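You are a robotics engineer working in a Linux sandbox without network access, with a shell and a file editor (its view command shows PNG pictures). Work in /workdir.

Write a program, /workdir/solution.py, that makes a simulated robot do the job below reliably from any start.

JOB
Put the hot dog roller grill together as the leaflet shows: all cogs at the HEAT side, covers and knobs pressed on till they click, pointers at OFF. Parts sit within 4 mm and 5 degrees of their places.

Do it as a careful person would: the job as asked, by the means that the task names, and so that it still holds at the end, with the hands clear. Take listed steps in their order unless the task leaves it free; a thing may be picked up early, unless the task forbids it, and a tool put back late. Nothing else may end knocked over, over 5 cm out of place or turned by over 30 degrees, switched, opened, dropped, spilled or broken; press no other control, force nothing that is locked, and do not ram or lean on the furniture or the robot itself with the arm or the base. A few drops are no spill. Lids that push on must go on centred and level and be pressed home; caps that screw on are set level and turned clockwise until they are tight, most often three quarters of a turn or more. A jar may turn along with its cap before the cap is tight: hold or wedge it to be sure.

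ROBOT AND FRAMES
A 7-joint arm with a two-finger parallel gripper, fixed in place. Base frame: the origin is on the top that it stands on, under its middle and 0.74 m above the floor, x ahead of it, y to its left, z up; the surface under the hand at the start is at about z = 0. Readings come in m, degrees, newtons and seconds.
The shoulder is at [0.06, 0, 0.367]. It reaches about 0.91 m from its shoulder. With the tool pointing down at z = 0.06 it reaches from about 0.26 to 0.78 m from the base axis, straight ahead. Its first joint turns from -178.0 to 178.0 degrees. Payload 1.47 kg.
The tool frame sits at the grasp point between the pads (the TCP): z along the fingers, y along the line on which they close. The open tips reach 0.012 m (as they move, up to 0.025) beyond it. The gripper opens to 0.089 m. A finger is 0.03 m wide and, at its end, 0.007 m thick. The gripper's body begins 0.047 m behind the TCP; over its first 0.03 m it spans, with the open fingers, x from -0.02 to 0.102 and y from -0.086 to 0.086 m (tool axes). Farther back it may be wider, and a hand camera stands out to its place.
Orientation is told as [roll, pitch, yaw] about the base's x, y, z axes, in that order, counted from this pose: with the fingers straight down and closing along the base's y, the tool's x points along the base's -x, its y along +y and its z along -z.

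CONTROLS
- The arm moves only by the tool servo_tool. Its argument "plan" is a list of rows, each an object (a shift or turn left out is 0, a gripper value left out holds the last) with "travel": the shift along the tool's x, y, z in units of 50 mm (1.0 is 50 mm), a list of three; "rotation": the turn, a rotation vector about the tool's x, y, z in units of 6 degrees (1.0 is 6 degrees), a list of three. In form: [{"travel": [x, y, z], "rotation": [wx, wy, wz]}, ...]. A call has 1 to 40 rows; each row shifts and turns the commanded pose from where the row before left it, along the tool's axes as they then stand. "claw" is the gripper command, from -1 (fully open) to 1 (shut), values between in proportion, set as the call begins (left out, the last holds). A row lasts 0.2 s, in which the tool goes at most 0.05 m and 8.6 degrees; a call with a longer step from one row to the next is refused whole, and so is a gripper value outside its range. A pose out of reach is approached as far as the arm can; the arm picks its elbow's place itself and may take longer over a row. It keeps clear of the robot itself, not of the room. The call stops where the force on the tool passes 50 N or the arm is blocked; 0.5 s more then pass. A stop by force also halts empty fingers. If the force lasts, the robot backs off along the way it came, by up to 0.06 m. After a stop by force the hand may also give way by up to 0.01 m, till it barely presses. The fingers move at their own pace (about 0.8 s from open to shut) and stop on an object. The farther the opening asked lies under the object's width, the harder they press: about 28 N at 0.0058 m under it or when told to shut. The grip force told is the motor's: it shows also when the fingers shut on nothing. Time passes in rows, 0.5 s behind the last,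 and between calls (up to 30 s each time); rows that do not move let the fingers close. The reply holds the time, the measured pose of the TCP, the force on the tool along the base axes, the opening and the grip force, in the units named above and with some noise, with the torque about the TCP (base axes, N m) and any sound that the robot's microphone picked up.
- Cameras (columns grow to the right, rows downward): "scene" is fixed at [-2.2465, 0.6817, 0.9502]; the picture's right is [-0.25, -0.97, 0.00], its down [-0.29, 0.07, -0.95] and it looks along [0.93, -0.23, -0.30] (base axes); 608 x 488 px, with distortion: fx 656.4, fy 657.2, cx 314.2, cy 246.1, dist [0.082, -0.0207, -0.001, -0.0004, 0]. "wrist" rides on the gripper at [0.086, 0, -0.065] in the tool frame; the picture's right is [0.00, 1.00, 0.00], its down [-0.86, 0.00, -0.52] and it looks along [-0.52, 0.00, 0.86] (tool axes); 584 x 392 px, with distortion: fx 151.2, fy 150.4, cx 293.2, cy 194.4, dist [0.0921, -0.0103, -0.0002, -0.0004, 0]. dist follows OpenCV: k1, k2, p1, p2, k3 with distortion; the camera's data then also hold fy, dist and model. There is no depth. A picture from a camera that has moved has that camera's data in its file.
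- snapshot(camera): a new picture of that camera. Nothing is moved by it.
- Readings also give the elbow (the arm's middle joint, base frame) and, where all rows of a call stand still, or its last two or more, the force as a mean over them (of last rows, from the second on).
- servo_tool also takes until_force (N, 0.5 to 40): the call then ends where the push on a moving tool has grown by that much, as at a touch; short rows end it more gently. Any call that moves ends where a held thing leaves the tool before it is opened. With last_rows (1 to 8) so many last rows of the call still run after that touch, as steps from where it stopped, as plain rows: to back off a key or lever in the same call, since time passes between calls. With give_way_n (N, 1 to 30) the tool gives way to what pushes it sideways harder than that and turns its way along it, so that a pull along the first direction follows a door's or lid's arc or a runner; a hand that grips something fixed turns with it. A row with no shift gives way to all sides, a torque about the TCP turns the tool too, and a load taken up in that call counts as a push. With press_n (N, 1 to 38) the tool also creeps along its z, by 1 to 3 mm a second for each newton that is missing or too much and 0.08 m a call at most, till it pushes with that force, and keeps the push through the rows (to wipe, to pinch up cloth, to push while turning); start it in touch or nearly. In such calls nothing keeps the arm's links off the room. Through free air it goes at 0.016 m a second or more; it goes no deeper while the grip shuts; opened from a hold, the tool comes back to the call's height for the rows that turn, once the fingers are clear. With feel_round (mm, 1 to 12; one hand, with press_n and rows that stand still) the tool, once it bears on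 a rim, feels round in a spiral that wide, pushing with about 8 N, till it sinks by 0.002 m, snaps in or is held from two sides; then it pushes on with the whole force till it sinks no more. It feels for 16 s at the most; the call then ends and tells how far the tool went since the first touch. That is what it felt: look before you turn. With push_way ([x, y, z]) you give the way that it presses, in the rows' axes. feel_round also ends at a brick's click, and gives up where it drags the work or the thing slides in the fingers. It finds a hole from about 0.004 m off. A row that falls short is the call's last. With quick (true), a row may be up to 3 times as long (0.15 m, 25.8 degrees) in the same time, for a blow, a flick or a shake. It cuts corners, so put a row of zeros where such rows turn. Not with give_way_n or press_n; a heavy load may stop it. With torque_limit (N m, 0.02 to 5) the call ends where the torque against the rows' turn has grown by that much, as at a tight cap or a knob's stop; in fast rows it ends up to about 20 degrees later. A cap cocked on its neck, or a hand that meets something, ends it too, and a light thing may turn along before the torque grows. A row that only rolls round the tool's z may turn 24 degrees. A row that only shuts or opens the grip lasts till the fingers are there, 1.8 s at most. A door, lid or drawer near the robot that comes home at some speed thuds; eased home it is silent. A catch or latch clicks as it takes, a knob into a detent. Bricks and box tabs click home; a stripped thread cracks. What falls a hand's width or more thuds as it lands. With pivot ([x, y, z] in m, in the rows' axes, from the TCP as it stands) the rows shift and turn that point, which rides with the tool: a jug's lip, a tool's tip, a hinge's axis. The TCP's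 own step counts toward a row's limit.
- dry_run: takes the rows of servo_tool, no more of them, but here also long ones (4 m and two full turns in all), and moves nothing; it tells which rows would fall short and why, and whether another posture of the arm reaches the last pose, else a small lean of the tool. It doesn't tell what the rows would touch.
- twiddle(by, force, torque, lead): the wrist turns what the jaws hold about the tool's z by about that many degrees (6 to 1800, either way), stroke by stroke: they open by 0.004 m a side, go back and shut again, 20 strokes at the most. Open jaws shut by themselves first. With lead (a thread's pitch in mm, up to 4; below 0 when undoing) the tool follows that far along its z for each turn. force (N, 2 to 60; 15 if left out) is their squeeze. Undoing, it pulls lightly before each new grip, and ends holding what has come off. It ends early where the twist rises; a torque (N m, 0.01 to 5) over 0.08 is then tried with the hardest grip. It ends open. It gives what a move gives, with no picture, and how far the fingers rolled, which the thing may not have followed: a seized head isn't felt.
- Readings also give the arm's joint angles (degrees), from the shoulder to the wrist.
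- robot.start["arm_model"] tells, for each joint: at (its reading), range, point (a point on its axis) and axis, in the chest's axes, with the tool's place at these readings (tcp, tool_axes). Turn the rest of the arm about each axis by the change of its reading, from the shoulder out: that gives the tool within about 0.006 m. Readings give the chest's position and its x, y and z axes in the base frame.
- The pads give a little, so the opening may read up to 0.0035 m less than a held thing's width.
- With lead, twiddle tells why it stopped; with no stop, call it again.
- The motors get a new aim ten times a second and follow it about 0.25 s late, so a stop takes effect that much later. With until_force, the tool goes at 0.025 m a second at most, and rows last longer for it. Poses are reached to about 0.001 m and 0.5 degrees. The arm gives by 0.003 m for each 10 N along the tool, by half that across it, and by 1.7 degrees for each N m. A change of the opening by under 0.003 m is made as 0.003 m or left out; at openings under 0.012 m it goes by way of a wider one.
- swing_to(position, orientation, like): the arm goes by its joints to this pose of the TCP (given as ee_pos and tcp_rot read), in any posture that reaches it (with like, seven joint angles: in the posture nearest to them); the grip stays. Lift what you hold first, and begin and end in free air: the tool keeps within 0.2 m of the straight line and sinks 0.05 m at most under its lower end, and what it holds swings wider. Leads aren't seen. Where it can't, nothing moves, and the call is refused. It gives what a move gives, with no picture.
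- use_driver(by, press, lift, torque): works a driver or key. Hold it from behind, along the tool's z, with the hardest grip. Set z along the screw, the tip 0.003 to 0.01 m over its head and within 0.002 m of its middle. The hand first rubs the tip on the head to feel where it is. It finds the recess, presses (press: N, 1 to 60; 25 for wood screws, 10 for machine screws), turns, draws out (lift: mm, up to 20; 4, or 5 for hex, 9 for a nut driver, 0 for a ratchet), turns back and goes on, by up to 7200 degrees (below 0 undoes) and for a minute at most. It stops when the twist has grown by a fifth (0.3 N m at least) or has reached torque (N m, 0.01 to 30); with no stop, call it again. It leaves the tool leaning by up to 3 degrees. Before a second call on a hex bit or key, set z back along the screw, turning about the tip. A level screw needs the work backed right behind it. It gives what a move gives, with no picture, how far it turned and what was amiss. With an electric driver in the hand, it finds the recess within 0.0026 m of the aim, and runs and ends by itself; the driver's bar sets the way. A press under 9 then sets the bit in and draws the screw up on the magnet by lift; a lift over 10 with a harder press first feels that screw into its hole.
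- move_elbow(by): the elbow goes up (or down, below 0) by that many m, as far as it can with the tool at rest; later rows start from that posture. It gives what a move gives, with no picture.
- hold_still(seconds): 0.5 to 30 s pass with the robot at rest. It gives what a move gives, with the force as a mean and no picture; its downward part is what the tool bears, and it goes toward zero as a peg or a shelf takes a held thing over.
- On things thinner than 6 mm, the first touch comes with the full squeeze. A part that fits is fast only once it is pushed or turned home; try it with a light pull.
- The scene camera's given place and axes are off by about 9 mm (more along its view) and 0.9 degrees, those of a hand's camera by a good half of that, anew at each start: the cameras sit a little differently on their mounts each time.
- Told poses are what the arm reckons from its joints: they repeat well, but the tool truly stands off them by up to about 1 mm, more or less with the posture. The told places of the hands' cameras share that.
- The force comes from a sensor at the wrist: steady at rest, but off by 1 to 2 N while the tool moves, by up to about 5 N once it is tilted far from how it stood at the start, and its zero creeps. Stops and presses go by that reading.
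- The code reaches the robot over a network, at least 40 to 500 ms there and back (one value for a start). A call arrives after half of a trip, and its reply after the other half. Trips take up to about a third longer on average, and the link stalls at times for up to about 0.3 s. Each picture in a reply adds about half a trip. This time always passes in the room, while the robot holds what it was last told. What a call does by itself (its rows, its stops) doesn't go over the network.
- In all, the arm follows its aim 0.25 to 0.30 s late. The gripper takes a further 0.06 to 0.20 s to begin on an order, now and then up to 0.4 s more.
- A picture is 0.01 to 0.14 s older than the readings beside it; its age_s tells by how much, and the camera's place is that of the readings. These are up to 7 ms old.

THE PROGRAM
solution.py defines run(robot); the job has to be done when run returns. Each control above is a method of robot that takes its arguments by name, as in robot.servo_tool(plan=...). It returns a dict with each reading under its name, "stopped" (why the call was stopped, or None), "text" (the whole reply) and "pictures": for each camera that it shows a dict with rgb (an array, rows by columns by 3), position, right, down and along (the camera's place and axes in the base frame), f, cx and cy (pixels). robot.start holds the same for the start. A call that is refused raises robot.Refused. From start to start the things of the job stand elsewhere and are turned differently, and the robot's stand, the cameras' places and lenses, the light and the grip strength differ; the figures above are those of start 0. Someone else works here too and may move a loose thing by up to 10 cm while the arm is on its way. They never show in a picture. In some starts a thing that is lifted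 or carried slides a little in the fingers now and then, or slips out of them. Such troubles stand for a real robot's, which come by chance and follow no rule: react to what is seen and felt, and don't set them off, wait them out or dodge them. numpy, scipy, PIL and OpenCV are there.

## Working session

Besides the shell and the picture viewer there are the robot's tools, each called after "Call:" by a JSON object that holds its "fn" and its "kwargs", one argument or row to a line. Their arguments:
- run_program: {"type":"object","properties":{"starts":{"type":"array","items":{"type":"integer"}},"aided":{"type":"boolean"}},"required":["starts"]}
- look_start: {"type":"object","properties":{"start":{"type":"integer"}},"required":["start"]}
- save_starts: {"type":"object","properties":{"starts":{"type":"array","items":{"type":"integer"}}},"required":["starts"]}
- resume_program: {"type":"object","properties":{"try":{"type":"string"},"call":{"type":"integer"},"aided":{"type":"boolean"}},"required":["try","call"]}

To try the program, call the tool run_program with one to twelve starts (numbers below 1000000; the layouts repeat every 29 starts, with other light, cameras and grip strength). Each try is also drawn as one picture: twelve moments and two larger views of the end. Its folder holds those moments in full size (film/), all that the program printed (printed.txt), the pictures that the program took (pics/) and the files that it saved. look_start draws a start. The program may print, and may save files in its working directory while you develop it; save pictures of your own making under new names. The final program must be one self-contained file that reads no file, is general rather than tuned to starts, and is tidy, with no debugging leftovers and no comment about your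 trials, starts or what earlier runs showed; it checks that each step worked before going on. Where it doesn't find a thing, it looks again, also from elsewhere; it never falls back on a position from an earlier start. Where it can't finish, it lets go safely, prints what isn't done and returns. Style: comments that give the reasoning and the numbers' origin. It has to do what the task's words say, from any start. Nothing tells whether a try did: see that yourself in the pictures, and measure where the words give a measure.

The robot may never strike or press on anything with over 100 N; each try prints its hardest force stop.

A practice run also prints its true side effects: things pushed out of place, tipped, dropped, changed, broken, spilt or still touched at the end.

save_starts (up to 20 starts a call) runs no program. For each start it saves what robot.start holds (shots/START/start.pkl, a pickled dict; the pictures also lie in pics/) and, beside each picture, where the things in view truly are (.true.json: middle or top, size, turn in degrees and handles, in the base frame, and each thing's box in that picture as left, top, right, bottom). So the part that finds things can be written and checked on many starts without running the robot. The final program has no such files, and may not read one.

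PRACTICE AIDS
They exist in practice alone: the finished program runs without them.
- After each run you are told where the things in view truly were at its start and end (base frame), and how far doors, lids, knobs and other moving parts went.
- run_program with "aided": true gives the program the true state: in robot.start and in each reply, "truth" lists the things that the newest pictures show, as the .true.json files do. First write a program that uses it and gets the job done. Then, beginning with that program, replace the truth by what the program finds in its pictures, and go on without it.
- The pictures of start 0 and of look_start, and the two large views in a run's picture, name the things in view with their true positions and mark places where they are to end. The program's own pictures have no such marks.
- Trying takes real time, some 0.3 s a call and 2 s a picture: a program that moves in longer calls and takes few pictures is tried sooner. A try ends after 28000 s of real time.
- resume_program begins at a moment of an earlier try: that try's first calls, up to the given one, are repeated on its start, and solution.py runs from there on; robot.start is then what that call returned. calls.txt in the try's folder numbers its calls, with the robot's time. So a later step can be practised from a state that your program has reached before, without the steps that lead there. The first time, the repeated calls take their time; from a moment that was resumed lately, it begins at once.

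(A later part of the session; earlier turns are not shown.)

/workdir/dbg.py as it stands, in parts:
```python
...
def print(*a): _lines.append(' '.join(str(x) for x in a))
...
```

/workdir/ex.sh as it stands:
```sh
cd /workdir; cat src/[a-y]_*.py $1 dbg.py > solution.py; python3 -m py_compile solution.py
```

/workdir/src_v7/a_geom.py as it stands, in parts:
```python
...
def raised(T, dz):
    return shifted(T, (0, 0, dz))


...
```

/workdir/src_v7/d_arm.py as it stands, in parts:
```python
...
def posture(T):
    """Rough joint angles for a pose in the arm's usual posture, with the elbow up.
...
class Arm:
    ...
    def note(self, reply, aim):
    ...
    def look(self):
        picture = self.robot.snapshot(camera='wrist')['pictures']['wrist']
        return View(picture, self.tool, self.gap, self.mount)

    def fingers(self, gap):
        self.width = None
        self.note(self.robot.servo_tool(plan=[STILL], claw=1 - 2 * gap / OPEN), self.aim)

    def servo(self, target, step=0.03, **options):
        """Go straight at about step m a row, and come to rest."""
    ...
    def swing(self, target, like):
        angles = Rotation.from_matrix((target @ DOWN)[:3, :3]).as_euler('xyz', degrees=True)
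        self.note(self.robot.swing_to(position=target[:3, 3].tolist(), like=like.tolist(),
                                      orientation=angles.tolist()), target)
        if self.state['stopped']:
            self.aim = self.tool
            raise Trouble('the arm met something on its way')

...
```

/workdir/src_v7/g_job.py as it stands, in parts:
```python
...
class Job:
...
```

```bash
cd /workdir; grep -E "^  #(39[0-9]|40[0-9]|41[0-5]) " runs/046_start146/trace.txt | cut -c1-170; echo; grep -E "^  #(33[0-9]|34[0-9]|35[0-2]) " runs/044_start151/trace.txt | cut -c1-170; echo;  grep -E -A25 "== roller 6" runs/046_start136/trace.txt | grep -v snap | cut -c1-190 | head -90
```

```text
  #390 snap
  #391 servo plan=4 t719 [386.2 -683.6 85.7] [0.0 20.1 96.6] F[0.4 0.3 -0.5] M[-0.07 0.03 -0.01] g30.4 q[-59 65 -7 63 -2 34 24]  
  #392 swing  t721 [337.5 -620.5 86.1] [0.1 19.8 95.4] F[1.1 0.3 -0.2] M[-0.05 0.13 -0.05] g30.4 q[-58 50 -9 92 -3 20 25]  
  #393 swing  t722 [292.2 -556.0 86.4] [0.1 20.1 93.9] F[0.7 0.2 -0.3] M[-0.04 0.08 -0.02] g30.4 q[-57 39 -10 114 -8 9 30]  
  #394 swing  t723 [250.6 -489.1 86.3] [0.1 20.1 92.6] F[0.8 0.1 -0.6] M[-0.04 0.09 -0.04] g30.4 q[-53 31 -15 132 -8 0 31]  
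  #395 swing  t725 [212.4 -420.2 85.8] [0.0 19.9 91.4] F[0.7 0.3 -0.2] M[-0.05 0.08 -0.03] g30.4 q[-46 24 -18 147 12 -8 16]  
  #396 servo plan=6 t727 [212.4 -420.4 161.6] [0.0 19.9 91.4] F[0.7 0.4 -0.7] M[-0.09 0.07 -0.03] g30.4 q[-16 11 -51 149 4 6 20]  
  #397 swing  t729 [189.7 -376.8 161.9] [0.1 20.3 90.3] F[0.7 -0.2 -0.6] M[-0.02 0.07 -0.02] g30.4 q[-59 -0 -17 156 -46 7 59]  
  #398 swing  t731 [168.9 -332.4 161.1] [0.2 19.9 89.6] F[0.9 0.2 -0.9] M[-0.05 0.13 -0.04] g30.4 q[-96 -9 21 167 -34 4 50]  
  #399 swing  t733 [165.2 -320.0 161.3] [0.0 20.0 118.9] F[1.0 0.6 -0.6] M[-0.10 0.12 -0.05] g30.0 q[-52 -12 -21 172 5 0 -18]  
  #400 swing  t735 [160.8 -307.5 161.8] [-0.2 19.8 148.6] F[0.5 0.5 -0.7] M[-0.10 0.03 -0.03] g30.0 q[-42 -16 -35 169 25 12 -69]  
  #401 servo plan=8 until=8 t737 [160.8 -307.1 134.4] [-0.2 19.8 148.6] F[1.0 0.7 -0.6] M[-0.11 0.11 -0.04] g30.0 q[-15 -11 -57 167 45 6 -86]  
  #402 snap
  #403 servo plan=3 t739 [160.2 -307.0 131.9] [-0.2 19.8 148.6] F[1.1 0.5 -0.8] M[-0.09 0.12 -0.04] g30.0 q[-11 -10 -61 166 47 6 -88]  
  #404 servo plan=30 until=6 give_=2 t745 [159.0 -306.1 83.4] [0.0 20.2 148.6] F[0.3 1.1 0.5] M[-0.05 0.03 -0.02] g30.0 q[37 -26 -111 164 48 -13 -97] stopped in row 27: T
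  #405 servo plan=10 press=14 push_=[-0.3452981989985346, -0.0, 0.9384930227595558] give_=3 t748 [158.6 -305.9 81.6] [0.0 20.5 148.6] F[-0.2 1.4 13.7] M[-0.04 -0.14 -0.09
  #406 servo plan=1 claw=0.1 t750 [158.6 -305.9 81.5] [-0.1 20.5 148.5] F[0.8 0.4 -0.1] M[-0.06 0.08 -0.03] g40.0 q[37 -28 -111 164 48 -14 -97]  
  #407 servo plan=7 t752 [158.7 -304.9 123.2] [-0.1 20.5 148.6] F[0.6 0.4 -0.8] M[-0.08 0.04 -0.03] g40.0 q[5 -12 -77 166 52 2 -94]  
  #408 servo plan=4 t754 [159.0 -305.7 174.9] [-0.3 20.2 148.5] F[1.3 0.5 -0.9] M[-0.11 0.13 -0.05] g40.0 q[-50 -20 -28 169 21 15 -67]  
  #409 servo plan=3 t756 [158.9 -305.7 174.9] [-0.3 20.2 148.4] F[1.3 0.5 -0.7] M[-0.09 0.15 -0.05] g40.0 q[-50 -20 -28 169 21 15 -67]  
  #410 snap
  #411 swing  t758 [158.5 -305.2 239.8] [-0.1 0.0 108.0] F[0.9 0.4 -0.7] M[-0.06 0.12 0.00] g40.0 q[-69 -22 -3 154 -2 48 1]  
  #412 servo plan=3 t760 [158.6 -305.1 239.6] [-0.1 0.0 108.1] F[0.9 0.3 -0.6] M[-0.05 0.12 0.00] g40.0 q[-69 -22 -3 154 -2 48 1]  
  #413 swing  t761 [270.6 -219.5 240.2] [0.0 0.1 134.0] F[0.8 0.1 -0.5] M[-0.03 0.11 0.01] g40.0 q[-45 -26 -1 157 -0 49 0]  
  #414 servo plan=3 t762 [270.4 -219.6 240.1] [-0.2 0.1 133.8] F[0.9 0.1 -0.6] M[-0.03 0.11 0.01] g40.0 q[-45 -26 -1 157 -0 49 0]  
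  #415 snap

  #330 swing  t632 [504.8 302.0 210.0] [7.2 0.7 -129.4] F[0.9 0.2 -1.1] M[-0.02 0.13 -0.03] g22.8 q[41 19 -5 113 -7 45 -9]  
  #331 swing  t633 [485.2 251.0 210.3] [13.4 1.3 -98.1] F[0.7 -0.1 -1.1] M[0.01 0.12 -0.03] g22.8 q[36 8 -4 132 -15 30 -37]  
  #332 swing  t635 [461.0 204.5 210.3] [20.1 1.1 -66.7] F[0.7 -0.2 -0.8] M[0.02 0.13 -0.01] g22.8 q[30 -2 -4 149 -1 13 -85]  
  #333 swing  t636 [434.0 126.9 209.5] [20.1 1.2 -74.9] F[0.8 -0.4 -0.9] M[0.05 0.14 -0.01] g22.8 q[20 -12 -1 160 -1 12 -85]  
  #334 swing  t638 [393.8 62.3 210.3] [20.0 1.5 -83.3] F[0.7 -0.2 -1.0] M[0.03 0.13 -0.01] g22.8 q[11 -24 -0 170 -0 14 -86]  
  #335 servo plan=3 t639 [394.4 61.4 209.9] [20.0 1.5 -83.3] F[0.7 -0.2 -0.9] M[0.03 0.13 -0.01] g22.8 q[11 -24 -1 170 -0 14 -86]  
  #336 swing  t641 [443.2 105.7 168.6] [25.7 8.1 -86.6] F[0.1 -0.1 -1.7] M[0.05 0.06 -0.01] g22.8 q[44 1 -42 160 -53 -11 -35]  
  #337 swing_to REFUSED it found no way there; nothing moved
  #338 swing_to REFUSED it found no way there; nothing moved
  #339 servo plan=5 t645 [432.1 183.4 168.8] [13.8 5.5 -76.9] F[0.9 -0.4 -0.8] M[0.05 0.15 0.00] g22.8 q[124 -4 -100 153 -5 12 -74]  
  #340 swing  t647 [406.3 259.9 169.2] [1.9 2.8 -67.1] F[0.8 -0.2 -0.9] M[0.03 0.12 -0.01] g22.8 q[147 -20 -112 137 -28 36 -56]  
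  #341 swing  t648 [363.2 333.0 169.2] [-9.8 0.0 -56.1] F[0.9 0.2 -1.0] M[-0.02 0.14 -0.03] g22.8 q[167 -35 -116 121 -34 58 -52]  
  #342 swing  t650 [229.1 343.6 169.0] [-9.9 -0.2 -73.1] F[1.1 -0.1 -0.8] M[0.01 0.15 -0.03] g22.8 q[159 -32 -98 138 -33 50 -21]  
  #343 swing  t651 [114.9 310.6 169.0] [-10.1 0.2 -90.0] F[1.0 -0.1 -1.0] M[0.00 0.14 -0.02] g22.8 q[144 -30 -75 156 -32 40 7]  
  #344 servo plan=23 until=8 t656 [114.9 312.4 69.7] [-9.9 -0.2 -90.2] F[0.7 0.4 -0.4] M[-0.02 0.09 -0.05] g22.8 q[175 -42 -115 151 -66 33 29] stopped in row 23: TOUCH 
  #345 servo plan=27 until=4 t658 [114.9 312.4 69.6] [-9.9 -0.2 -90.2] F[1.0 0.4 0.3] M[-0.01 0.12 -0.02] g22.8 q[175 -42 -115 151 -66 33 29] stopped in row 2: TOUCH 
  #346 servo plan=1 claw=0.37 t659 [114.9 312.4 69.5] [-9.9 -0.2 -90.2] F[0.9 -0.1 0.5] M[-0.01 0.13 -0.03] g28.0 q[175 -42 -115 151 -66 33 29]  
  #347 servo plan=7 t661 [114.2 312.0 115.0] [-9.9 -0.2 -90.2] F[1.1 0.0 0.3] M[-0.02 0.15 -0.02] g28.0 q[162 -40 -99 154 -56 39 23]  
  #348 servo plan=5 t663 [114.2 312.7 175.4] [-9.9 -0.2 -90.2] F[1.0 -0.2 0.2] M[0.00 0.14 -0.02] g28.0 q[149 -44 -80 154 -46 50 19]  
  #349 swing  t665 [278.5 203.5 228.1] [-5.1 0.0 -132.1] F[0.9 -0.1 0.2] M[0.00 0.14 -0.01] g28.0 q[98 -46 -59 156 -40 59 24]  
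  #350 swing  t666 [338.6 28.3 279.8] [-0.1 -0.1 -174.1] F[1.0 -0.1 0.2] M[0.00 0.15 -0.02] g28.0 q[47 -45 -38 155 -28 66 24]  
  #351 servo plan=3 t668 [338.5 28.3 279.7] [0.0 -0.1 -174.0] F[0.9 -0.2 0.3] M[0.01 0.14 -0.02] g28.0 q[47 -45 -38 155 -28 66 24]  
  #352 snap

== roller 6
Trouble with the roller: the fingers cannot get at it.
== roller 6
  survey False [(0.63, -19.0, 80.0), (0.63, -19.0, -100.0), (0.63, -7.0, 80.0), (0.63, -7.0, -100.0)]
  #205 servo plan=3 t462 [350.7 14.9 175.0] [0.0 -0.1 141.8] F[0.3 0.7 -0.3] M[-0.10 0.05 0.00] g0.0 q[2 -18 1 164 1 34 40]  
  #206 swing  t464 [464.4 -31.6 190.3] [-0.2 0.0 121.3] F[0.5 0.7 -0.1] M[-0.11 0.07 -0.01] g0.0 q[-4 1 -0 141 0 38 54]  
  #207 swing  t466 [568.2 -105.6 205.5] [0.2 -0.2 101.1] F[0.6 0.9 -0.1] M[-0.15 0.08 0.00] g0.0 q[-11 18 -1 115 1 47 67]  
  #208 swing  t468 [658.5 -206.5 219.5] [0.0 0.0 80.8] F[0.7 0.3 -0.4] M[-0.05 0.10 0.01] g0.0 q[-18 38 -1 82 1 61 80]  
  #209 servo plan=3 t469 [658.3 -206.2 219.9] [-0.1 0.0 80.9] F[0.6 0.3 -0.4] M[-0.03 0.10 0.00] g0.0 q[-18 38 -1 82 1 60 80]  
  #211 swing  t473 [658.5 -205.6 219.5] [-0.1 0.0 171.0] F[0.4 0.8 -0.3] M[-0.12 0.05 -0.01] g0.0 q[-20 38 1 82 -0 60 -10]  
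  #212 swing  t476 [658.5 -205.8 220.0] [0.0 0.1 -99.0] F[0.6 0.6 -0.1] M[-0.09 0.09 0.00] g0.0 q[-19 38 -0 82 0 61 -100]  
  #213 servo plan=3 t478 [658.5 -205.8 220.0] [0.0 0.2 -99.1] F[0.6 0.6 -0.3] M[-0.08 0.09 0.00] g0.0 q[-19 38 -0 82 0 61 -100]  
  #215 swing  t482 [676.7 -142.1 219.3] [0.0 0.0 177.0] F[0.4 0.4 -0.2] M[-0.07 0.06 0.00] g0.0 q[-13 38 0 82 0 60 -10]  
  #216 swing  t485 [688.1 -77.3 220.3] [-0.1 0.1 92.9] F[0.8 0.6 -0.3] M[-0.10 0.11 0.01] g0.0 q[-6 38 -1 82 0 60 80]  
  #217 servo plan=3 t486 [688.1 -77.4 220.0] [-0.1 0.1 93.0] F[0.4 0.3 -0.6] M[-0.06 0.05 0.00] g0.0 q[-7 38 -1 82 0 60 80]  
  #219 swing  t490 [688.5 -76.8 219.6] [0.0 0.1 -176.9] F[0.4 0.2 -0.4] M[-0.03 0.07 -0.01] g0.0 q[-8 38 1 82 -1 60 -10]  
  #220 swing  t493 [688.3 -77.2 219.7] [0.0 0.1 -87.1] F[0.4 0.7 -0.2] M[-0.11 0.07 -0.01] g0.0 q[-8 38 1 82 -1 61 -100]  
  #221 servo plan=3 t495 [688.2 -76.9 219.7] [0.0 0.1 -87.2] F[0.5 0.5 -0.1] M[-0.08 0.07 -0.01] g0.0 q[-8 38 1 82 -1 61 -99]  
    stock bearing cover [ 0.752 -0.074  0.   ] 127 1.0
    stock control knob [ 0.698 -0.281  0.   ] 7 0.98
  survey True [(0.47, -38.0, 100.0), (0.37, -26.0, 100.0), (0.67, -14.0, 10.0), (0.27, 58.0, 10.0), (0.37, 70.0, 100.0), (0.27, 118.0, -80.0)]
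  #223 swing  t506 [568.0 -210.3 250.3] [0.0 0.1 157.5] F[0.5 0.6 -0.2] M[-0.09 0.08 -0.01] g0.0 q[-21 19 -2 105 1 56 -0]  
  #224 swing  t509 [426.9 -286.8 279.6] [-0.1 -0.1 41.7] F[0.5 0.4 -0.5] M[-0.06 0.07 -0.01] g0.0 q[-27 2 -11 123 1 55 100]  
  #225 servo plan=3 t511 [427.2 -286.7 279.7] [-0.1 -0.1 41.9] F[0.8 0.4 -0.3] M[-0.05 0.13 -0.01] g0.0 q[-27 2 -11 122 1 55 100]  
--
== roller 6
  survey False [(0.6, -9.0, 120.0), (0.6, -9.0, -60.0), (0.6, 3.0, -60.0), (0.6, 3.0, 120.0)]
  #247 swing  t553 [157.2 365.8 259.7] [0.1 -0.3 -93.0] F[0.5 0.2 0.0] M[-0.03 0.08 0.00] g0.0 q[83 -12 -8 142 -2 51 -10]  
  #248 swing  t556 [470.4 266.8 240.3] [0.3 -0.2 158.9] F[0.6 0.5 -0.2] M[-0.08 0.10 0.00] g0.0 q[35 10 -2 120 0 51 54]  
  #249 swing  t558 [652.2 -95.1 220.1] [-0.1 -0.2 51.1] F[0.6 -0.1 -0.4] M[-0.01 0.10 -0.01] g0.0 q[-9 31 0 93 -0 56 120]  
  #250 servo plan=3 t560 [652.3 -93.7 220.0] [-0.1 0.0 51.0] F[1.0 0.6 -0.1] M[-0.10 0.16 0.00] g0.0 q[-9 31 0 93 -0 56 120]  
  #252 swing  t564 [652.6 -93.5 219.8] [0.0 -0.1 140.9] F[0.9 0.8 -0.1] M[-0.11 0.12 0.00] g0.0 q[-10 31 1 92 -1 57 30]  
  #253 swing  t567 [652.0 -94.0 219.7] [0.0 -0.1 -128.9] F[0.7 0.4 -0.1] M[-0.06 0.11 -0.01] g0.0 q[-9 31 0 93 -0 56 -60]  
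  #254 servo plan=3 t568 [652.1 -93.8 219.8] [0.0 -0.1 -129.0] F[0.8 0.6 0.1] M[-0.09 0.13 -0.01] g0.0 q[-9 31 0 93 -0 56 -60]  
  #256 swing  t572 [659.4 29.6 220.0] [-0.1 0.0 -117.0] F[0.7 0.3 0.0] M[-0.03 0.11 -0.01] g0.0 q[2 31 0 92 -0 57 -60]  
  #257 servo plan=3 t574 [659.3 31.9 220.0] [-0.1 0.0 -117.0] F[0.8 0.7 -0.3] M[-0.09 0.12 -0.02] g0.0 q[3 31 0 92 -0 57 -60]  
  #259 swing  t578 [659.1 31.6 220.0] [-0.1 0.0 153.0] F[0.4 0.2 -0.2] M[-0.04 0.06 -0.01] g0.0 q[3 31 -0 93 0 56 30]  
  #260 swing  t581 [659.0 31.6 220.1] [-0.1 0.0 63.0] F[0.8 0.6 -0.4] M[-0.10 0.11 -0.02] g0.0 q[4 31 -1 93 1 56 119]  
  #261 servo plan=3 t583 [659.0 31.6 220.0] [-0.1 0.0 63.2] F[0.7 0.3 -0.2] M[-0.05 0.10 -0.02] g0.0 q[4 31 -1 93 1 56 119]  
    stock bearing cover [ 0.752 -0.073  0.   ] 127 0.99
    stock control knob [ 0.698 -0.281  0.   ] 7 0.97
    stock control knob [ 0.698 -0.281  0.   ] 7 0.97
  survey True [(0.53, -40.0, 60.0), (0.53, -28.0, 60.0), (0.63, -4.0, -30.0), (0.33, 8.0, -30.0), (0.33, 56.0, 60.0), (0.33, 92.0, -30.0)]
  #263 swing  t592 [467.9 -342.9 280.0] [-0.3 0.1 79.9] F[0.6 0.2 -0.4] M[-0.03 0.08 0.01] g0.0 q[-40 14 0 107 0 58 60]  
  #264 servo plan=3 t594 [468.3 -342.9 279.8] [-0.2 0.1 79.9] F[0.2 0.5 -0.2] M[-0.07 0.04 0.00] g0.0 q[-40 14 0 107 -0 58 60]  
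  #266 swing  t597 [529.7 -252.0 279.2] [-0.2 -0.1 92.0] F[0.3 0.4 -0.4] M[-0.06 0.05 0.00] g0.0 q[-28 14 -1 107 0 58 60]  
```

```bash
cd /workdir; grep -vE "^  #" runs/046_start136/trace.txt | awk '/== roller 2/{q=1} !q; /== roller 6/{p=1} /== bearing cover 7/{p=0} p' | cut -c1-190; grep -E "^  #24[3-7] " runs/046_start136/trace.txt | cut -c1-250
```

```text
== drip pan 1
first 0.8805970149253731
grill [0.3542 0.0193] -38.2 0.92 [-1.1 -5.   5.9] [ 0.11  0.3  -0.38]
    stock bearing cover [ 0.646 -0.082  0.   ] 135 0.99
    stock bearing cover [ 0.753 -0.073  0.   ] 127 0.94
    stock roller [0.155 0.311 0.024] 48 0.69
    stock roller [0.224 0.246 0.024] -133 0.66
    stock roller [0.119 0.342 0.024] -133 0.64
    stock roller [0.19  0.279 0.024] 48 0.64
    stock roller [ 0.959 -0.169  0.024] 45 0.52
    stock roller [0.621 0.072 0.014] 136 0.46
    stock drip pan [ 0.544 -0.161  0.   ] 38 1.0
    stock control knob [ 0.662 -0.386  0.   ] -80 0.96
    stock control knob [ 0.699 -0.281  0.   ] 3 0.95
    stock control knob [0.093 0.247 0.015] 60 0.72
  refind [-0.8  0.8  0. ] -0.1 1.0 1.0 TRUE[0.4 -1.2 0.0] yaw-0.1 tilt0
  plan fit [0.47 -26.48 0.03 25.39 0.00 0.00] [0.26 -4.06 0.08 34.17 0.00 0.00]
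  refind [0.1 0.3 0. ] 0.1 1.0 0.93 TRUE[0.3 -1.5 0.0] yaw-0.2 tilt0
  grip [-0.5  0.   0. ] [-0. -0. -0.] 0.53 TRUE[1.2 -0.1 1.6] yaw-0.1 tilt1
  route [(0.47, -26, 106), (0.47, -26, 106), (0.47, -26, 175), (0.35, -15, 175), (0.27, -4, 175)]
  grip [0.7 0.  0. ] [ 0. -0. -0.] 0.59 TRUE[0.5 0.5 1.1] yaw0.1 tilt1
  local grill [-0.4 -0.2  0.6] -0.04 1.0 136
  touch at [ 0.5  0.1 -0.6] 0.4
  local grill [-0.7 -0.1  0.2] 0.03 0.96 296
  RESULT drip pan False [ 0.5 -0.4  0. ] 0.1 TRUE[0.1 0.2 0.0] yaw0.2 tilt0
== roller 6
Trouble with the roller: the fingers cannot get at it.
== roller 6
  survey False [(0.63, -19.0, 80.0), (0.63, -19.0, -100.0), (0.63, -7.0, 80.0), (0.63, -7.0, -100.0)]
    stock bearing cover [ 0.752 -0.074  0.   ] 127 1.0
    stock control knob [ 0.698 -0.281  0.   ] 7 0.98
  survey True [(0.47, -38.0, 100.0), (0.37, -26.0, 100.0), (0.67, -14.0, 10.0), (0.27, 58.0, 10.0), (0.37, 70.0, 100.0), (0.27, 118.0, -80.0)]
Trouble with the roller: the arm fell short.
== roller 6
  survey False [(0.6, -9.0, 120.0), (0.6, -9.0, -60.0), (0.6, 3.0, -60.0), (0.6, 3.0, 120.0)]
    stock bearing cover [ 0.752 -0.073  0.   ] 127 0.99
    stock control knob [ 0.698 -0.281  0.   ] 7 0.97
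    stock control knob [ 0.698 -0.281  0.   ] 7 0.97
  survey True [(0.53, -40.0, 60.0), (0.53, -28.0, 60.0), (0.63, -4.0, -30.0), (0.33, 8.0, -30.0), (0.33, 56.0, 60.0), (0.33, 92.0, -30.0)]
    stock bearing cover [ 0.646 -0.082  0.   ] 135 1.0
    stock bearing cover [ 0.752 -0.073  0.   ] 127 0.98
    stock roller [0.086 0.374 0.024] 48 0.7
    stock roller [ 0.698 -0.007  0.014] -53 0.49
    stock control knob [ 0.662 -0.386  0.   ] -81 0.97
    stock control knob [ 0.699 -0.281  0.   ] 8 0.97
  refind [0.6 0.8 0. ] -1.3 1.0 0.41 TRUE[-0.2 -0.9 0.0] yaw1.4 tilt3
  sounded -0.5 TRUE[-0.2 -0.9 -0.5] yaw1.4 tilt3
  plan fit [0.39 84.60 0.04 38.04 0.00 0.00] [0.28 -4.84 0.10 33.39 0.00 0.00]
  refind [-0.5 -1.3  0. ] 1.4 1.0 0.46 TRUE[0.3 0.4 -0.5] yaw0.1 tilt3
  grip [0.1 0.  0. ] [-0. -0. -0.] 1.0 TRUE[0.4 -0.1 -0.1] yaw0.2 tilt3
  route [(0.39, 85, 86), (0.35, 64, 86), (0.35, 64, 155), (0.25, 18, 155), (0.28, -5, 155)]
  grip [0.3 0.  0. ] [-0. -0.  0.] 1.0 TRUE[-0.1 -0.0 0.2] yaw0.1 tilt3
  local grill [-0.6 -0.4  0.1] 0.02 0.99 191
  touch at [0.2 0.7 0.2] 0.2
  local grill [-0.4 -0.2  0.2] 0.0 0.95 264
  RESULT roller False [ 0. -0.  0.] 0.0 TRUE[-0.2 1.0 0.0] yaw0.2 tilt11
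  #243 snap
  #244 swing  t545 [38.4 315.1 280.5] [-0.1 0.3 -95.9] F[0.7 0.7 -0.2] M[-0.09 0.11 -0.01] g0.0 q[95 -28 -1 151 -0 56 10]  
  #245 swing_to REFUSED it found no way there; nothing moved
  #246 servo plan=19 t550 [-62.4 237.3 279.6] [0.2 -0.2 14.8] F[0.3 0.5 -0.6] M[-0.07 0.06 -0.01] g0.0 q[141 -42 -22 158 -17 63 -63]  {'out of reach, approached as far as the arm can': "row 17 (row 17: the arm would meet the robot's body; short by 0.
  #247 swing  t553 [157.2 365.8 259.7] [0.1 -0.3 -93.0] F[0.5 0.2 0.0] M[-0.03 0.08 0.00] g0.0 q[83 -12 -8 142 -2 51 -10]  
```

```bash
cd /workdir; cat src/b_view.py
```

```text
# ---------------------------------------------------------------- pictures

def hand_boxes(gap):
    """Boxes (tool frame) that hold all of the hand that the wrist camera can see."""
    half = gap / 2 / MM
    parts = [box((-40, 30), (-90, 90), (-200, -40))]
    for s in (-1, 1):
        parts.append(box((-18, 18), (s * (half - 1.5), s * (half + 15)), (-45, 28)))
        parts.append(box((-15, 15), (s * (half - 1.5), s * (half + 45)), (-60, -12)))
    return parts


def sample(image, uv):
    """An image's values at a table of pixels."""
    return cv2.remap(image, uv.astype(np.float32), None, cv2.INTER_LINEAR)


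class View:
    """A wrist picture with its lens, and the hand's state when it was taken."""

    def __init__(self, picture, tool, gap, mount):
        self.rgb = picture['rgb'].astype(np.float32)
        axes = np.array([picture['right'], picture['down'], picture['along']], float).T
        self.told = np.eye(4)
        self.told[:3, :3] = Rotation.from_matrix(axes).as_matrix()
        self.told[:3, 3] = picture['position']
        self.focal = np.array([picture['f'], picture['fy']])
        self.centre = np.array([picture['cx'], picture['cy']])
        self.dist = picture['dist']
        self.tool, self.gap = tool, gap
        self.mount = mount      # the mount's error; all views share this one array
        r, g, b = self.rgb.transpose(2, 0, 1)
        # Red paint is dark in green; black plastic is dark in red; steel has none of the
        # tint of the table or the paint, in light or in shade. Before an unknown background
        # any change of colour counts.
        self.channels = {'green': g, 'red': r, 'tint': 250 * np.log((r + g + 16) / (2 * b + 16)),
                         'any': 18 * np.sqrt(self.rgb)}
        self.slopes = {}

    @property
    def eye(self):
        return self.told @ self.mount

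    def imagined(self, tool):
        """The same camera with the hand at another pose, to tell what it would see."""
        other = copy.copy(self)
        other.tool, other.told = tool, tool @ inv(self.tool) @ self.told
        return other

    def lens(self, q):
        """Pixels of points in the camera's frame; far off the picture if out of view."""
        depth = np.maximum(q[..., 2], 1e-4)
        x, y = q[..., 0] / depth, q[..., 1] / depth
        r2 = x * x + y * y
        k1, k2, p1, p2 = self.dist[:4]
        g = 1 + k1 * r2 + k2 * r2 * r2
        uv = np.stack([x * g + 2 * p1 * x * y + p2 * (r2 + 2 * x * x),
                       y * g + p1 * (r2 + 2 * y * y) + 2 * p2 * x * y], -1)
        return np.where(r2[..., None] < 5, uv * self.focal + self.centre, -1000.0)

    def pixels(self, points):
        return self.lens(apply(inv(self.eye), points))

    def read(self, channel, points):
        uv = self.pixels(points)
        return map_coordinates(self.channels[channel], [uv[..., 1], uv[..., 0]], order=1)

    def steepness(self, channel, uv, normal):
        """How fast a channel rises along normals at pixels; for 'any', how much faster the
        colour changes along them than across."""
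        if channel not in self.slopes:
            gy, gx = np.gradient(cv2.GaussianBlur(self.channels[channel], (0, 0), 1.3), axis=(0, 1))
            self.slopes[channel] = np.dstack([gx, gy] if gx.ndim == 2 else
                                             [(a * b).mean(2) for a, b in ((gx, gx), (gx, gy), (gy, gy))])
        slope = sample(self.slopes[channel], uv)
        if channel != 'any':
            return (slope * normal).sum(-1)
        x, y = normal.T
        along, across = (np.sqrt(abs((slope * np.c_[a * a, 2 * a * b, b * b]).sum(-1))) for a, b in ((x, y), (y, -x)))
        return along - 2 * across

    def sees(self, points, screens=(), margin=3):
        """Which points are in the picture and behind neither the hand nor a (pose, box)."""
        uv = self.pixels(points)
        size = np.array(self.rgb.shape[1::-1])
        seen = ((uv > margin) & (uv < size - 1 - margin)).all(-1)
        for T, b in [(self.tool, b) for b in hand_boxes(self.gap)] + list(screens):
            back = inv(T)
            seen &= ~crosses(apply(back, self.eye[:3, 3]), apply(back, points), b)
        return seen


def outline(points, to_camera):
    """The silhouette of a convex solid, as edges with the solid on their dark side."""
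    q = apply(to_camera, points)
    flat = (q[:, :2] / np.maximum(q[:, 2:], 1e-3)).astype(np.float32)
    return loop(points[cv2.convexHull(flat, clockwise=True, returnPoints=False)[:, 0]])


def loop(points):
    return np.stack([points, np.roll(points, -1, 0)], 1)


def edge_points(edges, spacing):
    """Evenly spread points on edges (n x 2 x 3), and the edges' directions there."""
    along = edges[:, 1] - edges[:, 0]
    length = np.linalg.norm(along, axis=1)
    ends = np.cumsum(length)
    s = np.arange(spacing / 2, ends[-1], spacing)
    i = np.searchsorted(ends, s)
    way = along[i] / length[i, None]
    return edges[i, 1] - way * (ends[i] - s)[:, None], way


def visible_edges(view, model, pose, screens):
    """For each group of a model's edges its channel, the points that the view shows
    (in the model's frame) and their normals in the picture, from dark to light.

    A model maps the pose in the camera's frame to groups of (channel, edges,
    spacing of the points, boxes of its own that can hide them).
    """
    M = inv(view.eye) @ pose
    for channel, edges, spacing, own in model(M):
        P, way = edge_points(edges, spacing)
        keep = view.sees(apply(pose, P), [(pose, b) for b in own] + list(screens))
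        if keep.any():
            P, way = P[keep], way[keep]
            along = view.lens(apply(M, P + 1e-5 * way)) - view.lens(apply(M, P))
            yield channel, P, along[:, ::-1] * [-1, 1] / np.linalg.norm(along, axis=1)[:, None]


def find_edges(view, channel, uv, normal, reach):
    """For each pixel the offset along its normal to the next step from dark to light."""
    s = np.arange(-reach - 2, reach + 2.01, 0.5)
    side = normal[:, ::-1] * [1, -1]
    at = (uv[:, None, None] + s[:, None, None] * normal[:, None, None]
          + np.array([-1, 0, 1])[:, None] * side[:, None, None])
    profile = np.array([map_coordinates(plane, [at[..., 1], at[..., 0]], order=1, mode='nearest').mean(-1)
                        for plane in np.moveaxis(np.atleast_3d(view.channels[channel]), 2, 0)])
    slope = 2 * gaussian_filter1d(profile, 1.3, axis=2, order=1, mode='nearest')
    slope = np.sqrt(np.mean(slope ** 2, 0)) if channel == 'any' else slope[0]
    peak = (slope >= np.roll(slope, 1, 1)) & (slope > np.roll(slope, -1, 1)) & (abs(s) <= reach)
    merit = np.where(peak, np.sqrt(np.maximum(slope, 0)) * np.exp(-(s / reach) ** 2), 0)
    k = np.clip(merit.argmax(1), 1, len(s) - 2)
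    rows = np.arange(len(k))
    a, b, c = slope[rows, k - 1], slope[rows, k], slope[rows, k + 1]
    offset = s[k] + 0.25 * (a - c) / np.minimum(a - 2 * b + c, -1e-6)
    # Grain makes slopes of about 2 levels a pixel; from 15 on an edge counts in full.
    weight = np.clip((b - 3) / 12, 0, 1) * (merit.max(1) > 0)
    return np.where(weight > 0, offset, 0), weight


def measure(view, model, pose, reach, screens):
    """Edge offsets (px) of a model in a view, their weights, and their derivatives
    by a nudge of the thing (6) and of the camera's mount (6)."""
    M = inv(view.eye) @ pose
    for channel, P, normal in visible_edges(view, model, pose, screens):
        Q = apply(M, P)
        uv = view.lens(Q)
        offset, weight = find_edges(view, channel, uv, normal, reach)
        J = np.stack([((view.lens(Q + e) - uv) * normal).sum(1)
                      for e in 1e-5 * np.eye(3)], -1) / 1e-5
        own = J @ M[:3, :3]
        yield np.c_[offset, weight, own, np.cross(P, own), -J, -np.cross(Q, J)]


def fit(views, model, pose, spread, reaches=(3, 2, 1.5), screens=(), axes=None, calibrate=False):
    """Settle a model on the edges in some views.

    spread tells how far the pose may be off along and about its own axes, or those
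    of the frame axes (mm, degrees; 0 holds it fixed). With calibrate the camera's
    mount is fitted too.
    Returns the pose and the share of the visible edges that lie where they should.
    """
    sigma = np.r_[spread, [10, 10, 10, 1, 1, 1] if calibrate else np.zeros(6)]
    sigma = np.diag(sigma * np.tile(np.repeat([MM, np.radians(1)], 3), 2))
    if axes is not None:
        R, p = (inv(pose) @ axes)[:3, :3], (inv(pose) @ axes)[:3, 3]
        sigma[:6] = np.block([[R, np.cross(p, R.T).T], [0 * R, R]]) @ sigma[:6]
    moved = np.zeros(12)        # in units of sigma
    for reach in reaches:
        m = np.vstack([np.zeros((0, 14))] + [rows for v in views for rows in measure(v, model, pose, reach, screens)])
        if len(m) < 12:
            return pose, 0.0
        offset, weight, A = m[:, 0], m[:, 1], m[:, 2:] @ sigma
        step = np.zeros(12)
        for scale in np.geomspace(reach / 2, 0.5, 6):
            # Neighbouring points share their errors, so each counts as if 1 px unsure.
            w = weight / (1 + ((offset - A @ step) / scale) ** 2)
            step = np.linalg.solve(A.T @ (A * w[:, None]) + np.eye(12),
                                   A.T @ (w * offset) - moved)
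        moved += step
        pose = pose @ nudge(sigma[:6] @ step)
        if calibrate:
            views[0].mount[:] = views[0].mount @ nudge(sigma[6:] @ step)
    return pose, np.mean((weight > 0.1) & (abs(offset - A @ step) < 0.9))


def search(views, model, pose, ranges, screens=(), axes=None):
    """The pose on a grid round the given one whose edges match the pictures best, and its score.

    ranges maps an axis (0 to 5) of the pose, or of the frame axes, to (reach, step)
    in mm or degrees.
    """
    axes = pose if axes is None else axes
    steps = [np.arange(-ranges[k][0], ranges[k][0] + 1e-6, ranges[k][1]) if k in ranges
             else [0.0] for k in range(6)]
    grid = np.array(list(itertools.product(*steps)))
    turns = Rotation.from_rotvec(grid[:, 3:], degrees=True).as_matrix()
    score = np.zeros(len(grid))
    for view in views:
        M = inv(view.eye) @ axes
        for channel, P, normal in visible_edges(view, model, pose, screens):
            P, normal = apply(inv(axes) @ pose, P[::2]), normal[::2]
            uv = view.lens(apply(M, P @ turns.transpose(0, 2, 1) + grid[:, None, :3] * MM))
            score += np.sqrt(np.clip(view.steepness(channel, uv, normal) - 1, 0, 16)).sum(1)
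    best = grid[score.argmax()]
    return axes @ nudge(np.r_[best[:3] * MM, np.radians(best[3:])]) @ inv(axes) @ pose, score.max()


# ---------------------------------------------------------------- maps of the table

def ramp(value, zero, one):
    return np.clip((value - zero) / (one - zero), 0, 1)


def hues(view):
    """Log ratios red to green and green to blue; shade and exposure leave them alone."""
    logs = np.log(cv2.GaussianBlur(view.rgb, (0, 0), 0.7) + 8)
    return logs[..., 0] - logs[..., 1], logs[..., 1] - logs[..., 2]


def table_hue(views):
    """The hue of the table in this light: that of the yellowest fifth of the pixels."""
    a, b = np.hstack([np.reshape(hues(v), (2, -1)) for v in views])
    yellow = b - abs(a - 0.15)
    most = yellow > np.percentile(yellow, 80)
    return np.median(a[most]), np.median(b[most])


class Ground:
    """A square map of a level plane, merged from views. Each cell tells from 0 to 1
    how solid (unlike the table), red and dark it looks, and whether any view shows
    bare table there, in light or in shade, or plain table of its very hue."""

    def __init__(self, views, hue, middle, half, z=0.014, cell=0.004, screens=()):
        s = np.arange(-half, half, cell)
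        self.cell, self.origin = cell, np.asarray(middle[:2]) - half
        x, y = np.meshgrid(middle[0] + s, middle[1] + s, indexing='ij')
        self.points = np.dstack([x, y, np.full_like(x, z)])
        self.bare, self.plain = np.zeros((2,) + x.shape, bool)
        total, sums = np.zeros(x.shape), np.zeros((3,) + x.shape)
        for view in views:
            uv = view.pixels(self.points)
            seen = uv[..., 0] > 0
            seen[seen] = view.sees(self.points[seen], screens)
            classes = sample(self.classify(view, hue), uv).transpose(2, 0, 1)
            self.bare |= seen & (classes[0] < 0.3)
            self.plain |= seen & (classes[0] < 0.3) & (classes[3] > 0.5)
            # Near views are the sharpest and the least slanted.
            weight = seen / np.linalg.norm(self.points - view.eye[:3, 3], axis=-1) ** 8
            total += weight
            sums += weight * classes[:3]
        self.seen = total > 0
        self.solid, self.red, self.dark = sums / np.maximum(total, 1e-9)

    @staticmethod
    def classify(view, hue):
        # Grey things lie about 0.42 under the table in green to blue, a wooden wall 0.2 or
        # more, and the paint over 0.6 above it in red to green. Shadows keep 40 % of the
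        # table's brightness.
        a, b = hues(view)
        yellow = ramp(b - hue[1], -0.3, -0.15) * ramp(a - hue[0], 0.45, 0.25)
        bright = view.channels['red'] / np.average(view.channels['red'], weights=yellow + 1e-6)
        return np.dstack([1 - yellow * ramp(bright, 0.22, 0.35), ramp(a - hue[0], 0.25, 0.6),
                          ramp(bright, 0.6, 0.35), b - hue[1] - abs(a - hue[0]) > -0.12]).astype(np.float32)

    def read(self, layer, points):
        cells = (np.asarray(points)[..., :2] - self.origin) / self.cell
        return map_coordinates(layer, np.moveaxis(cells, -1, 0), order=1, mode='nearest')

    def match(self, layer, length, width, yaws, count):
        """The best places (x, y, yaw) for a rectangle (m) that is filled in a layer,
        with that layer empty round it."""
        n = int((np.hypot(length, width) / 2 + 0.025) / self.cell)
        offsets = np.dstack([*np.mgrid[-n:n + 1, -n:n + 1], np.zeros((2 * n + 1,) * 2)]) * self.cell

        def outside(points, T):
            return (abs(apply(inv(T), points)[..., :2]) - [length / 2, width / 2]).max(-1)

        layer = np.where(self.seen, layer, 0.3).astype(np.float32)
        scores = []
        for yaw in yaws:
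            d = outside(offsets, frame(yaw=yaw))
            core, band = 1.0 * (d < -0.003), 1.0 * ((d > 0.005) & (d < 0.018))
            scores.append(cv2.filter2D(layer, -1, core / core.sum() - band / band.sum()))
        best, which = np.max(scores, 0), np.argmax(scores, 0)
        places = []
        while len(places) < count and best.max() > 0.15:
            at = np.unravel_index(best.argmax(), best.shape)
            places.append((*self.points[at][:2], yaws[which[at]]))
            best[outside(self.points, frame(*places[-1][:2], 0, places[-1][2])) < 0.01] = 0
        return places


def black_spots(views, hue, middle, screens, known, backdrops):
    """Points in the black things within 26 cm of a place, the plainest first: cells that look
    black in all views, lie in no known (pose, box), and are seen before no black backdrop."""
    shape = (105, 105, 32)
    grid = np.moveaxis(np.indices(shape), 0, -1) * 0.005 + [middle[0] - 0.26, middle[1] - 0.26, 0.007]
    black, count = np.ones(shape), np.zeros(shape)
    for view in views:
        solid, red, dark, _ = Ground.classify(view, hue).transpose(2, 0, 1)
        seen = black > 0
        seen[seen] = view.sees(grid[seen], screens)
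        at = view.pixels(grid[seen]).T[::-1]
        black[seen] = np.minimum(black[seen], map_coordinates(solid * dark * (1 - red), at, order=1))
        seen &= black > 0
        count[seen] += view.sees(3 * grid[seen] - 2 * view.eye[:3, 3], backdrops)
    left = (black > 0) & (count >= 2)
    left[left] = np.min([distance(grid[left], T, b) for T, b in known], 0) > 0.003
    # Parts are thin; what is black all round is a shadow or a view of the stand.
    black = gaussian_filter(left * black * count, 1) - 2 * gaussian_filter(left * black * count, (4, 4, 1))
    spots = []
    while len(spots) < 8 and black.max() > 0.15:
        spots.append(grid[np.unravel_index(black.argmax(), shape)])
        black[np.linalg.norm(grid - spots[-1], axis=-1) < 0.035] = 0
    return spots
```

```bash
cd /workdir; cat > e15.py <<'E'

def run(robot):
    job=Job(robot); arm=job.arm
    for force in (12,18,24):
        arm.servo(raised(arm.aim,-0.012),0.0004,until_force=force,give_way_n=3)
        print('PUSH',force,arm.clicked, arm.state['text'].replace('\n',' | '))
    arm.fingers(0.04)
    arm.look()
    print([t for t in robot.truth if t['name'] in('control knob','bearing cover')])
E
sh ex.sh e15.py; grep -n -A3 "touch at" runs/046_start167/trace.txt | grep -B2 "press=14" | cut -c1-150
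```

```text
--
393:  touch at [-0.1  0.3  0.7] 0.3
394-  #292 servo plan=10 press=14 push_=[0.03664370870655627, -0.001744156192509484, 0.9993268717148585] give_=3 t611 [353.9 -44.4 130.0] [0.2 -2.0 -1
--
--
443:  touch at [0.4 0.3 0.6] 0.2
444-  #328 servo plan=10 press=14 push_=[-0.1616038211033611, 0.0017223872748936982, 0.9868542133399785] give_=3 t679 [355.1 -285.3 132.9] [0.1 9.3 -1
--
--
495:  touch at [ 0.3 -0.4  0.4] 0.3
496-  #368 servo plan=10 press=14 push_=[-0.0052359638314195805, -0.0, 0.9999862922474269] give_=3 t759 [201.1 -83.7 75.1] [0.0 0.2 -178.3] F[-0.8 0.1
--
--
546:  touch at [0.2 0.9 0.1] 0.2
547-  #407 servo plan=10 press=14 push_=[0.0017453283658983088, -0.0, 0.9999984769132877] give_=3 t835 [207.2 -253.8 77.7] [-0.2 -0.1 1.5] F[-0.9 1.9 
```

Call:
{"fn": "resume_program", "kwargs": {
  "try": "046_start167",
  "call": 367,
  "aided": true
}}

```text
start 167: the program ran to its end; ended at 780 s after 5 calls; force stops 0; side effects: none; picture: runs/047_start167/film.png
truly, at the start (base frame, m): roller grill middle [0.312, -0.165, 0.055], turned -88.0 degrees; drip pan middle [0.067, -0.426, 0.009], turned -162.0 degrees; roller middle [0.374, 0.313, 0.014], turned -12.0 degrees; roller middle [0.322, 0.154, 0.024], turned 180.0 degrees; roller middle [0.322, 0.108, 0.024], turned 0.0 degrees; roller middle [0.322, 0.061, 0.024], turned 0.0 degrees; roller middle [0.322, 0.013, 0.024], turned 180.0 degrees; bearing cover middle [0.346, -0.457, 0.008], turned -13.0 degrees; control knob middle [0.261, -0.59, 0.01], turned -34.0 degrees; bearing cover middle [0.543, -0.52, 0.008], turned -12.0 degrees; control knob middle [0.233, -0.523, 0.01], turned 38.0 degrees; grill leaflet middle [0.567, -0.175, 0.133], turned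 -90.0 degrees
truly, at the end (base frame, m): roller grill middle [0.312, -0.165, 0.055], turned -88.0 degrees; drip pan middle [0.342, -0.166, 0.059], turned -178.0 degrees; roller middle [0.414, -0.163, 0.086], turned -88.0 degrees; roller middle [0.306, -0.167, 0.086], turned -88.0 degrees; roller middle [0.342, -0.165, 0.086], turned -88.0 degrees; roller middle [0.378, -0.163, 0.086], turned -88.0 degrees; roller middle [0.27, -0.168, 0.086], turned -88.0 degrees; bearing cover middle [0.338, -0.045, 0.108], turned 92.0 degrees; control knob middle [0.201, -0.083, 0.062], turned -92.0 degrees; control knob middle [0.233, -0.523, 0.01], turned 38.0 degrees; drying cradle middle [0.322, 0.111, 0.012], turned -90.0 degrees; grill leaflet middle [0.567, -0.175, 0.133], turned -90.0 degrees
```

```bash
cd /workdir; cut -c1-700 runs/047_start167/trace.txt
```

```text
  #1 servo plan=32 until=12 give_=3 t764 [201.0 -83.3 78.9] [0.0 0.3 -178.2] F[-0.2 -0.7 1.3] M[0.10 -0.03 0.01] g31.5 q[28 16 -81 172 -108 -17 55]  
PUSH 12 False time_s: 763.5 | ee_pos: [0.201, -0.0833, 0.0789] | tcp_rot: [0.0, 0.3, -178.2] | force: [-0.2, -0.7, 1.3] | mean force: [-0.41, -0.35, 4.11] | moment: [0.1, -0.03, 0.01] | finger_gap: 0.0315 | grasp_force: 26.6 | joint angles: [27.6, 15.6, -80.6, 171.8, -108.5, -16.6, 55.0] | elbow: [0.1611, -0.005, 0.6469] | joints allow a turn about the tool's z of: [130.0, -110.0] | chest position: [0.0, -0.0001, 0.3669] | chest axes: [[1.0, 0.0, 0.0], [0.0, 1.0, 0.0], [0.0, 0.0, 1.0]]
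  #2 servo plan=32 until=18 give_=3 t771 [200.8 -83.0 78.9] [0.1 0.4 -178.2] F[2.0 -1.9 0.5] M[0.06 -0.05 0.01] g31.5 q[28 15 -81 172 -109 -16 55]  
PUSH 18 False time_s: 770.8 | ee_pos: [0.2008, -0.083, 0.0789] | tcp_rot: [0.1, 0.4, -178.2] | force: [2.0, -1.9, 0.5] | mean force: [1.82, -1.71, 0.65] | moment: [0.06, -0.05, 0.01] | finger_gap: 0.0315 | grasp_force: 27.1 | joint angles: [27.7, 15.1, -80.8, 172.0, -108.6, -16.1, 54.9] | elbow: [0.159, -0.007, 0.6481] | joints allow a turn about the tool's z of: [130.0, -110.0] | chest position: [0.0, -0.0001, 0.3669] | chest axes: [[1.0, 0.0, 0.0], [0.0, 1.0, 0.0], [0.0, 0.0, 1.0]]
  #3 servo plan=32 until=24 give_=3 t778 [200.8 -83.0 79.0] [0.1 0.4 -178.2] F[2.6 -2.2 0.1] M[0.09 -0.05 0.01] g31.5 q[28 15 -81 172 -109 -16 55]  
PUSH 24 False time_s: 778.1 | ee_pos: [0.2008, -0.083, 0.079] | tcp_rot: [0.1, 0.4, -178.2] | force: [2.6, -2.2, 0.1] | mean force: [2.45, -2.02, 1.15] | moment: [0.09, -0.05, 0.01] | finger_gap: 0.0315 | grasp_force: 26.7 | joint angles: [27.7, 15.0, -80.8, 172.0, -108.7, -15.9, 54.9] | elbow: [0.1579, -0.0068, 0.648] | joints allow a turn about the tool's z of: [130.0, -110.0] | chest position: [0.0, -0.0001, 0.3669] | chest axes: [[1.0, 0.0, 0.0], [0.0, 1.0, 0.0], [0.0, 0.0, 1.0]]
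  #4 servo plan=1 claw=0.1 t779 [200.1 -82.0 78.8] [0.1 0.4 -178.2] F[0.1 -0.3 -0.4] M[0.07 0.03 0.00] g40.3 q[28 15 -81 172 -109 -16 55]  
  #5 snap
[{'name': 'bearing cover', 'centre': [0.338, -0.045, 0.108], 'size': [0.03, 0.208, 0.016], 'yaw': 92.0, 'tilt': 0, 'foot_top_z': [0.1, 0.116]}, {'name': 'control knob', 'centre': [0.201, -0.083, 0.062], 'size': [0.032, 0.032, 0.02], 'yaw': -92.0, 'tilt': 0, 'foot_top_z': [0.052, 0.072]}, {'name': 'control knob', 'centre': [0.233, -0.523, 0.01], 'size': [0.032, 0.032, 0.02], 'yaw': 38.0, 'tilt': 0, 'foot_top_z': [0.0, 0.02]}]
cpu 1.197694239
```

```bash
cd /workdir; cat > e15.py <<'E'

def run(robot):
    job=Job(robot); arm=job.arm
    for force in (12,18,24):
        if arm.clicked: break
        arm.servo(raised(arm.aim,-0.012),0.0005,until_force=force)
        print('PUSH',force,arm.clicked, arm.state['text'].replace('\n',' | '))
    arm.fingers(0.04)
    arm.look()
    print([t for t in robot.truth if t['name'] in('control knob','bearing cover')])
E
sh ex.sh e15.py
```

```text
(no output)
```

Call:
{"fn": "resume_program", "kwargs": {
  "try": "046_start167",
  "call": 367,
  "aided": true
}}

```text
start 167: the program ran to its end; ended at 760 s after 3 calls; force stops 0; side effects: none; picture: runs/048_start167/film.png
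truly, at the start (base frame, m): roller grill middle [0.312, -0.165, 0.055], turned -88.0 degrees; drip pan middle [0.067, -0.426, 0.009], turned -162.0 degrees; roller middle [0.374, 0.313, 0.014], turned -12.0 degrees; roller middle [0.322, 0.154, 0.024], turned 180.0 degrees; roller middle [0.322, 0.108, 0.024], turned 0.0 degrees; roller middle [0.322, 0.061, 0.024], turned 0.0 degrees; roller middle [0.322, 0.013, 0.024], turned 180.0 degrees; bearing cover middle [0.346, -0.457, 0.008], turned -13.0 degrees; control knob middle [0.261, -0.59, 0.01], turned -34.0 degrees; bearing cover middle [0.543, -0.52, 0.008], turned -12.0 degrees; control knob middle [0.233, -0.523, 0.01], turned 38.0 degrees; grill leaflet middle [0.567, -0.175, 0.133], turned -90.0 degrees
truly, at the end (base frame, m): roller grill middle [0.312, -0.165, 0.055], turned -88.0 degrees; drip pan middle [0.342, -0.166, 0.059], turned -178.0 degrees; roller middle [0.414, -0.163, 0.086], turned -88.0 degrees; roller middle [0.306, -0.167, 0.086], turned -88.0 degrees; roller middle [0.342, -0.165, 0.086], turned -88.0 degrees; roller middle [0.378, -0.163, 0.086], turned -88.0 degrees; roller middle [0.27, -0.168, 0.086], turned -88.0 degrees; bearing cover middle [0.338, -0.045, 0.108], turned 92.0 degrees; control knob middle [0.201, -0.083, 0.06], turned -88.0 degrees; control knob middle [0.233, -0.523, 0.01], turned 38.0 degrees; drying cradle middle [0.322, 0.111, 0.012], turned -90.0 degrees; grill leaflet middle [0.567, -0.175, 0.133], turned -90.0 degrees
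```

```bash
cd /workdir; cut -c1-900 runs/048_start167/trace.txt
```

```text
  #1 servo plan=26 until=12 t758 [201.4 -83.3 77.8] [0.0 0.2 -178.2] F[-1.4 -2.2 -6.2] M[0.09 0.03 0.02] g31.5 q[27 16 -79 172 -108 -16 54] stopped in row 5: TOUCH {'heard': 'snap'}
PUSH 12 True time_s: 758.0 | ee_pos: [0.2014, -0.0833, 0.0778] | tcp_rot: [0.0, 0.2, -178.2] | force: [-1.4, -2.2, -6.2] | moment: [0.09, 0.03, 0.02] | finger_gap: 0.0315 | grasp_force: 26.7 | joint angles: [26.6, 15.6, -79.4, 171.9, -107.7, -16.3, 54.2] | elbow: [0.1619, -0.007, 0.6469] | joints allow a turn about the tool's z of: [130.0, -110.0] | chest position: [0.0, -0.0001, 0.3669] | chest axes: [[1.0, 0.0, 0.0], [0.0, 1.0, 0.0], [0.0, 0.0, 1.0]] | heard: snap | stopped in row 5: the force on the tool changed by as much as was asked; the commanded pose now lies on the row's line, as far along as the tool got
  #2 servo plan=1 claw=0.1 t760 [201.4 -83.3 77.8] [0.0 0.3 -178.2] F[-0.4 -0.6 -0.7] M[0.09 -0.04 0.00] g40.3 q[26 16 -79 172 -108 -16 54]  
  #3 snap
[{'name': 'bearing cover', 'centre': [0.338, -0.045, 0.108], 'size': [0.03, 0.208, 0.016], 'yaw': 92.0, 'tilt': 0, 'foot_top_z': [0.1, 0.116]}, {'name': 'control knob', 'centre': [0.201, -0.083, 0.06], 'size': [0.032, 0.032, 0.02], 'yaw': -88.0, 'tilt': 0, 'foot_top_z': [0.05, 0.07]}, {'name': 'control knob', 'centre': [0.233, -0.523, 0.01], 'size': [0.032, 0.032, 0.02], 'yaw': 38.0, 'tilt': 0, 'foot_top_z': [0.0, 0.02]}]
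cpu 0.76838924
```

```bash
cd /workdir; cat > e16.py <<'E'

def run(robot):
    job=Job(robot); arm=job.arm
    for k in range(3):
        r=robot.move_elbow(by=0.3); print(r['text'].replace('\n',' | '))
    arm.note(r,arm.aim); arm.width=0.03
    print(posture(arm.aim).round())
    for k in range(2):
        arm.swing(arm.aim,posture(arm.aim))
E
sh ex.sh e16.py
```

```text
(no output)
```

Call:
{"fn": "resume_program", "kwargs": {
  "try": "046_start158",
  "call": 391,
  "aided": true
}}

```text
start 158: the program ran to its end; ended at 730 s after 5 calls; force stops 0; side effects: hr knob0 is still touched; picture: runs/049_start158/film.png
truly, at the start (base frame, m): roller grill middle [0.317, 0.138, 0.055], turned -94.0 degrees; drip pan middle [0.202, -0.17, 0.009], turned -104.0 degrees; roller middle [0.194, 0.519, 0.024], turned 7.0 degrees; roller middle [0.199, 0.471, 0.024], turned -173.0 degrees; roller middle [0.205, 0.426, 0.024], turned 7.0 degrees; roller middle [0.21, 0.379, 0.024], turned 7.0 degrees; roller middle [0.216, 0.331, 0.024], turned -173.0 degrees; bearing cover middle [0.421, -0.196, 0.008], turned 14.0 degrees; control knob middle [0.208, -0.329, 0.01], turned -147.0 degrees; bearing cover middle [0.536, -0.189, 0.008], turned -167.0 degrees; control knob middle [0.277, -0.323, 0.01], turned 119.0 degrees; grill leaflet middle [0.582, 0.159, 0.133], turned -89.0 degrees; drying cradle middle [0.205, 0.425, 0.012], turned -83.0 degrees
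truly, at the end (base frame, m): roller grill middle [0.317, 0.138, 0.055], turned -94.0 degrees; drip pan middle [0.348, 0.136, 0.059], turned 86.0 degrees; roller middle [0.42, 0.133, 0.086], turned -94.0 degrees; roller middle [0.311, 0.139, 0.086], turned -94.0 degrees; roller middle [0.275, 0.14, 0.086], turned -94.0 degrees; roller middle [0.348, 0.137, 0.086], turned -94.0 degrees; roller middle [0.383, 0.134, 0.086], turned -94.0 degrees; bearing cover middle [0.355, 0.256, 0.108], turned 87.0 degrees; control knob middle [0.509, -0.014, 0.191], turned -172.0 degrees; bearing cover middle [0.34, 0.017, 0.108], turned -93.0 degrees; control knob middle [0.215, 0.23, 0.06], turned -94.0 degrees; grill leaflet middle [0.582, 0.159, 0.133], turned -89.0 degrees
```

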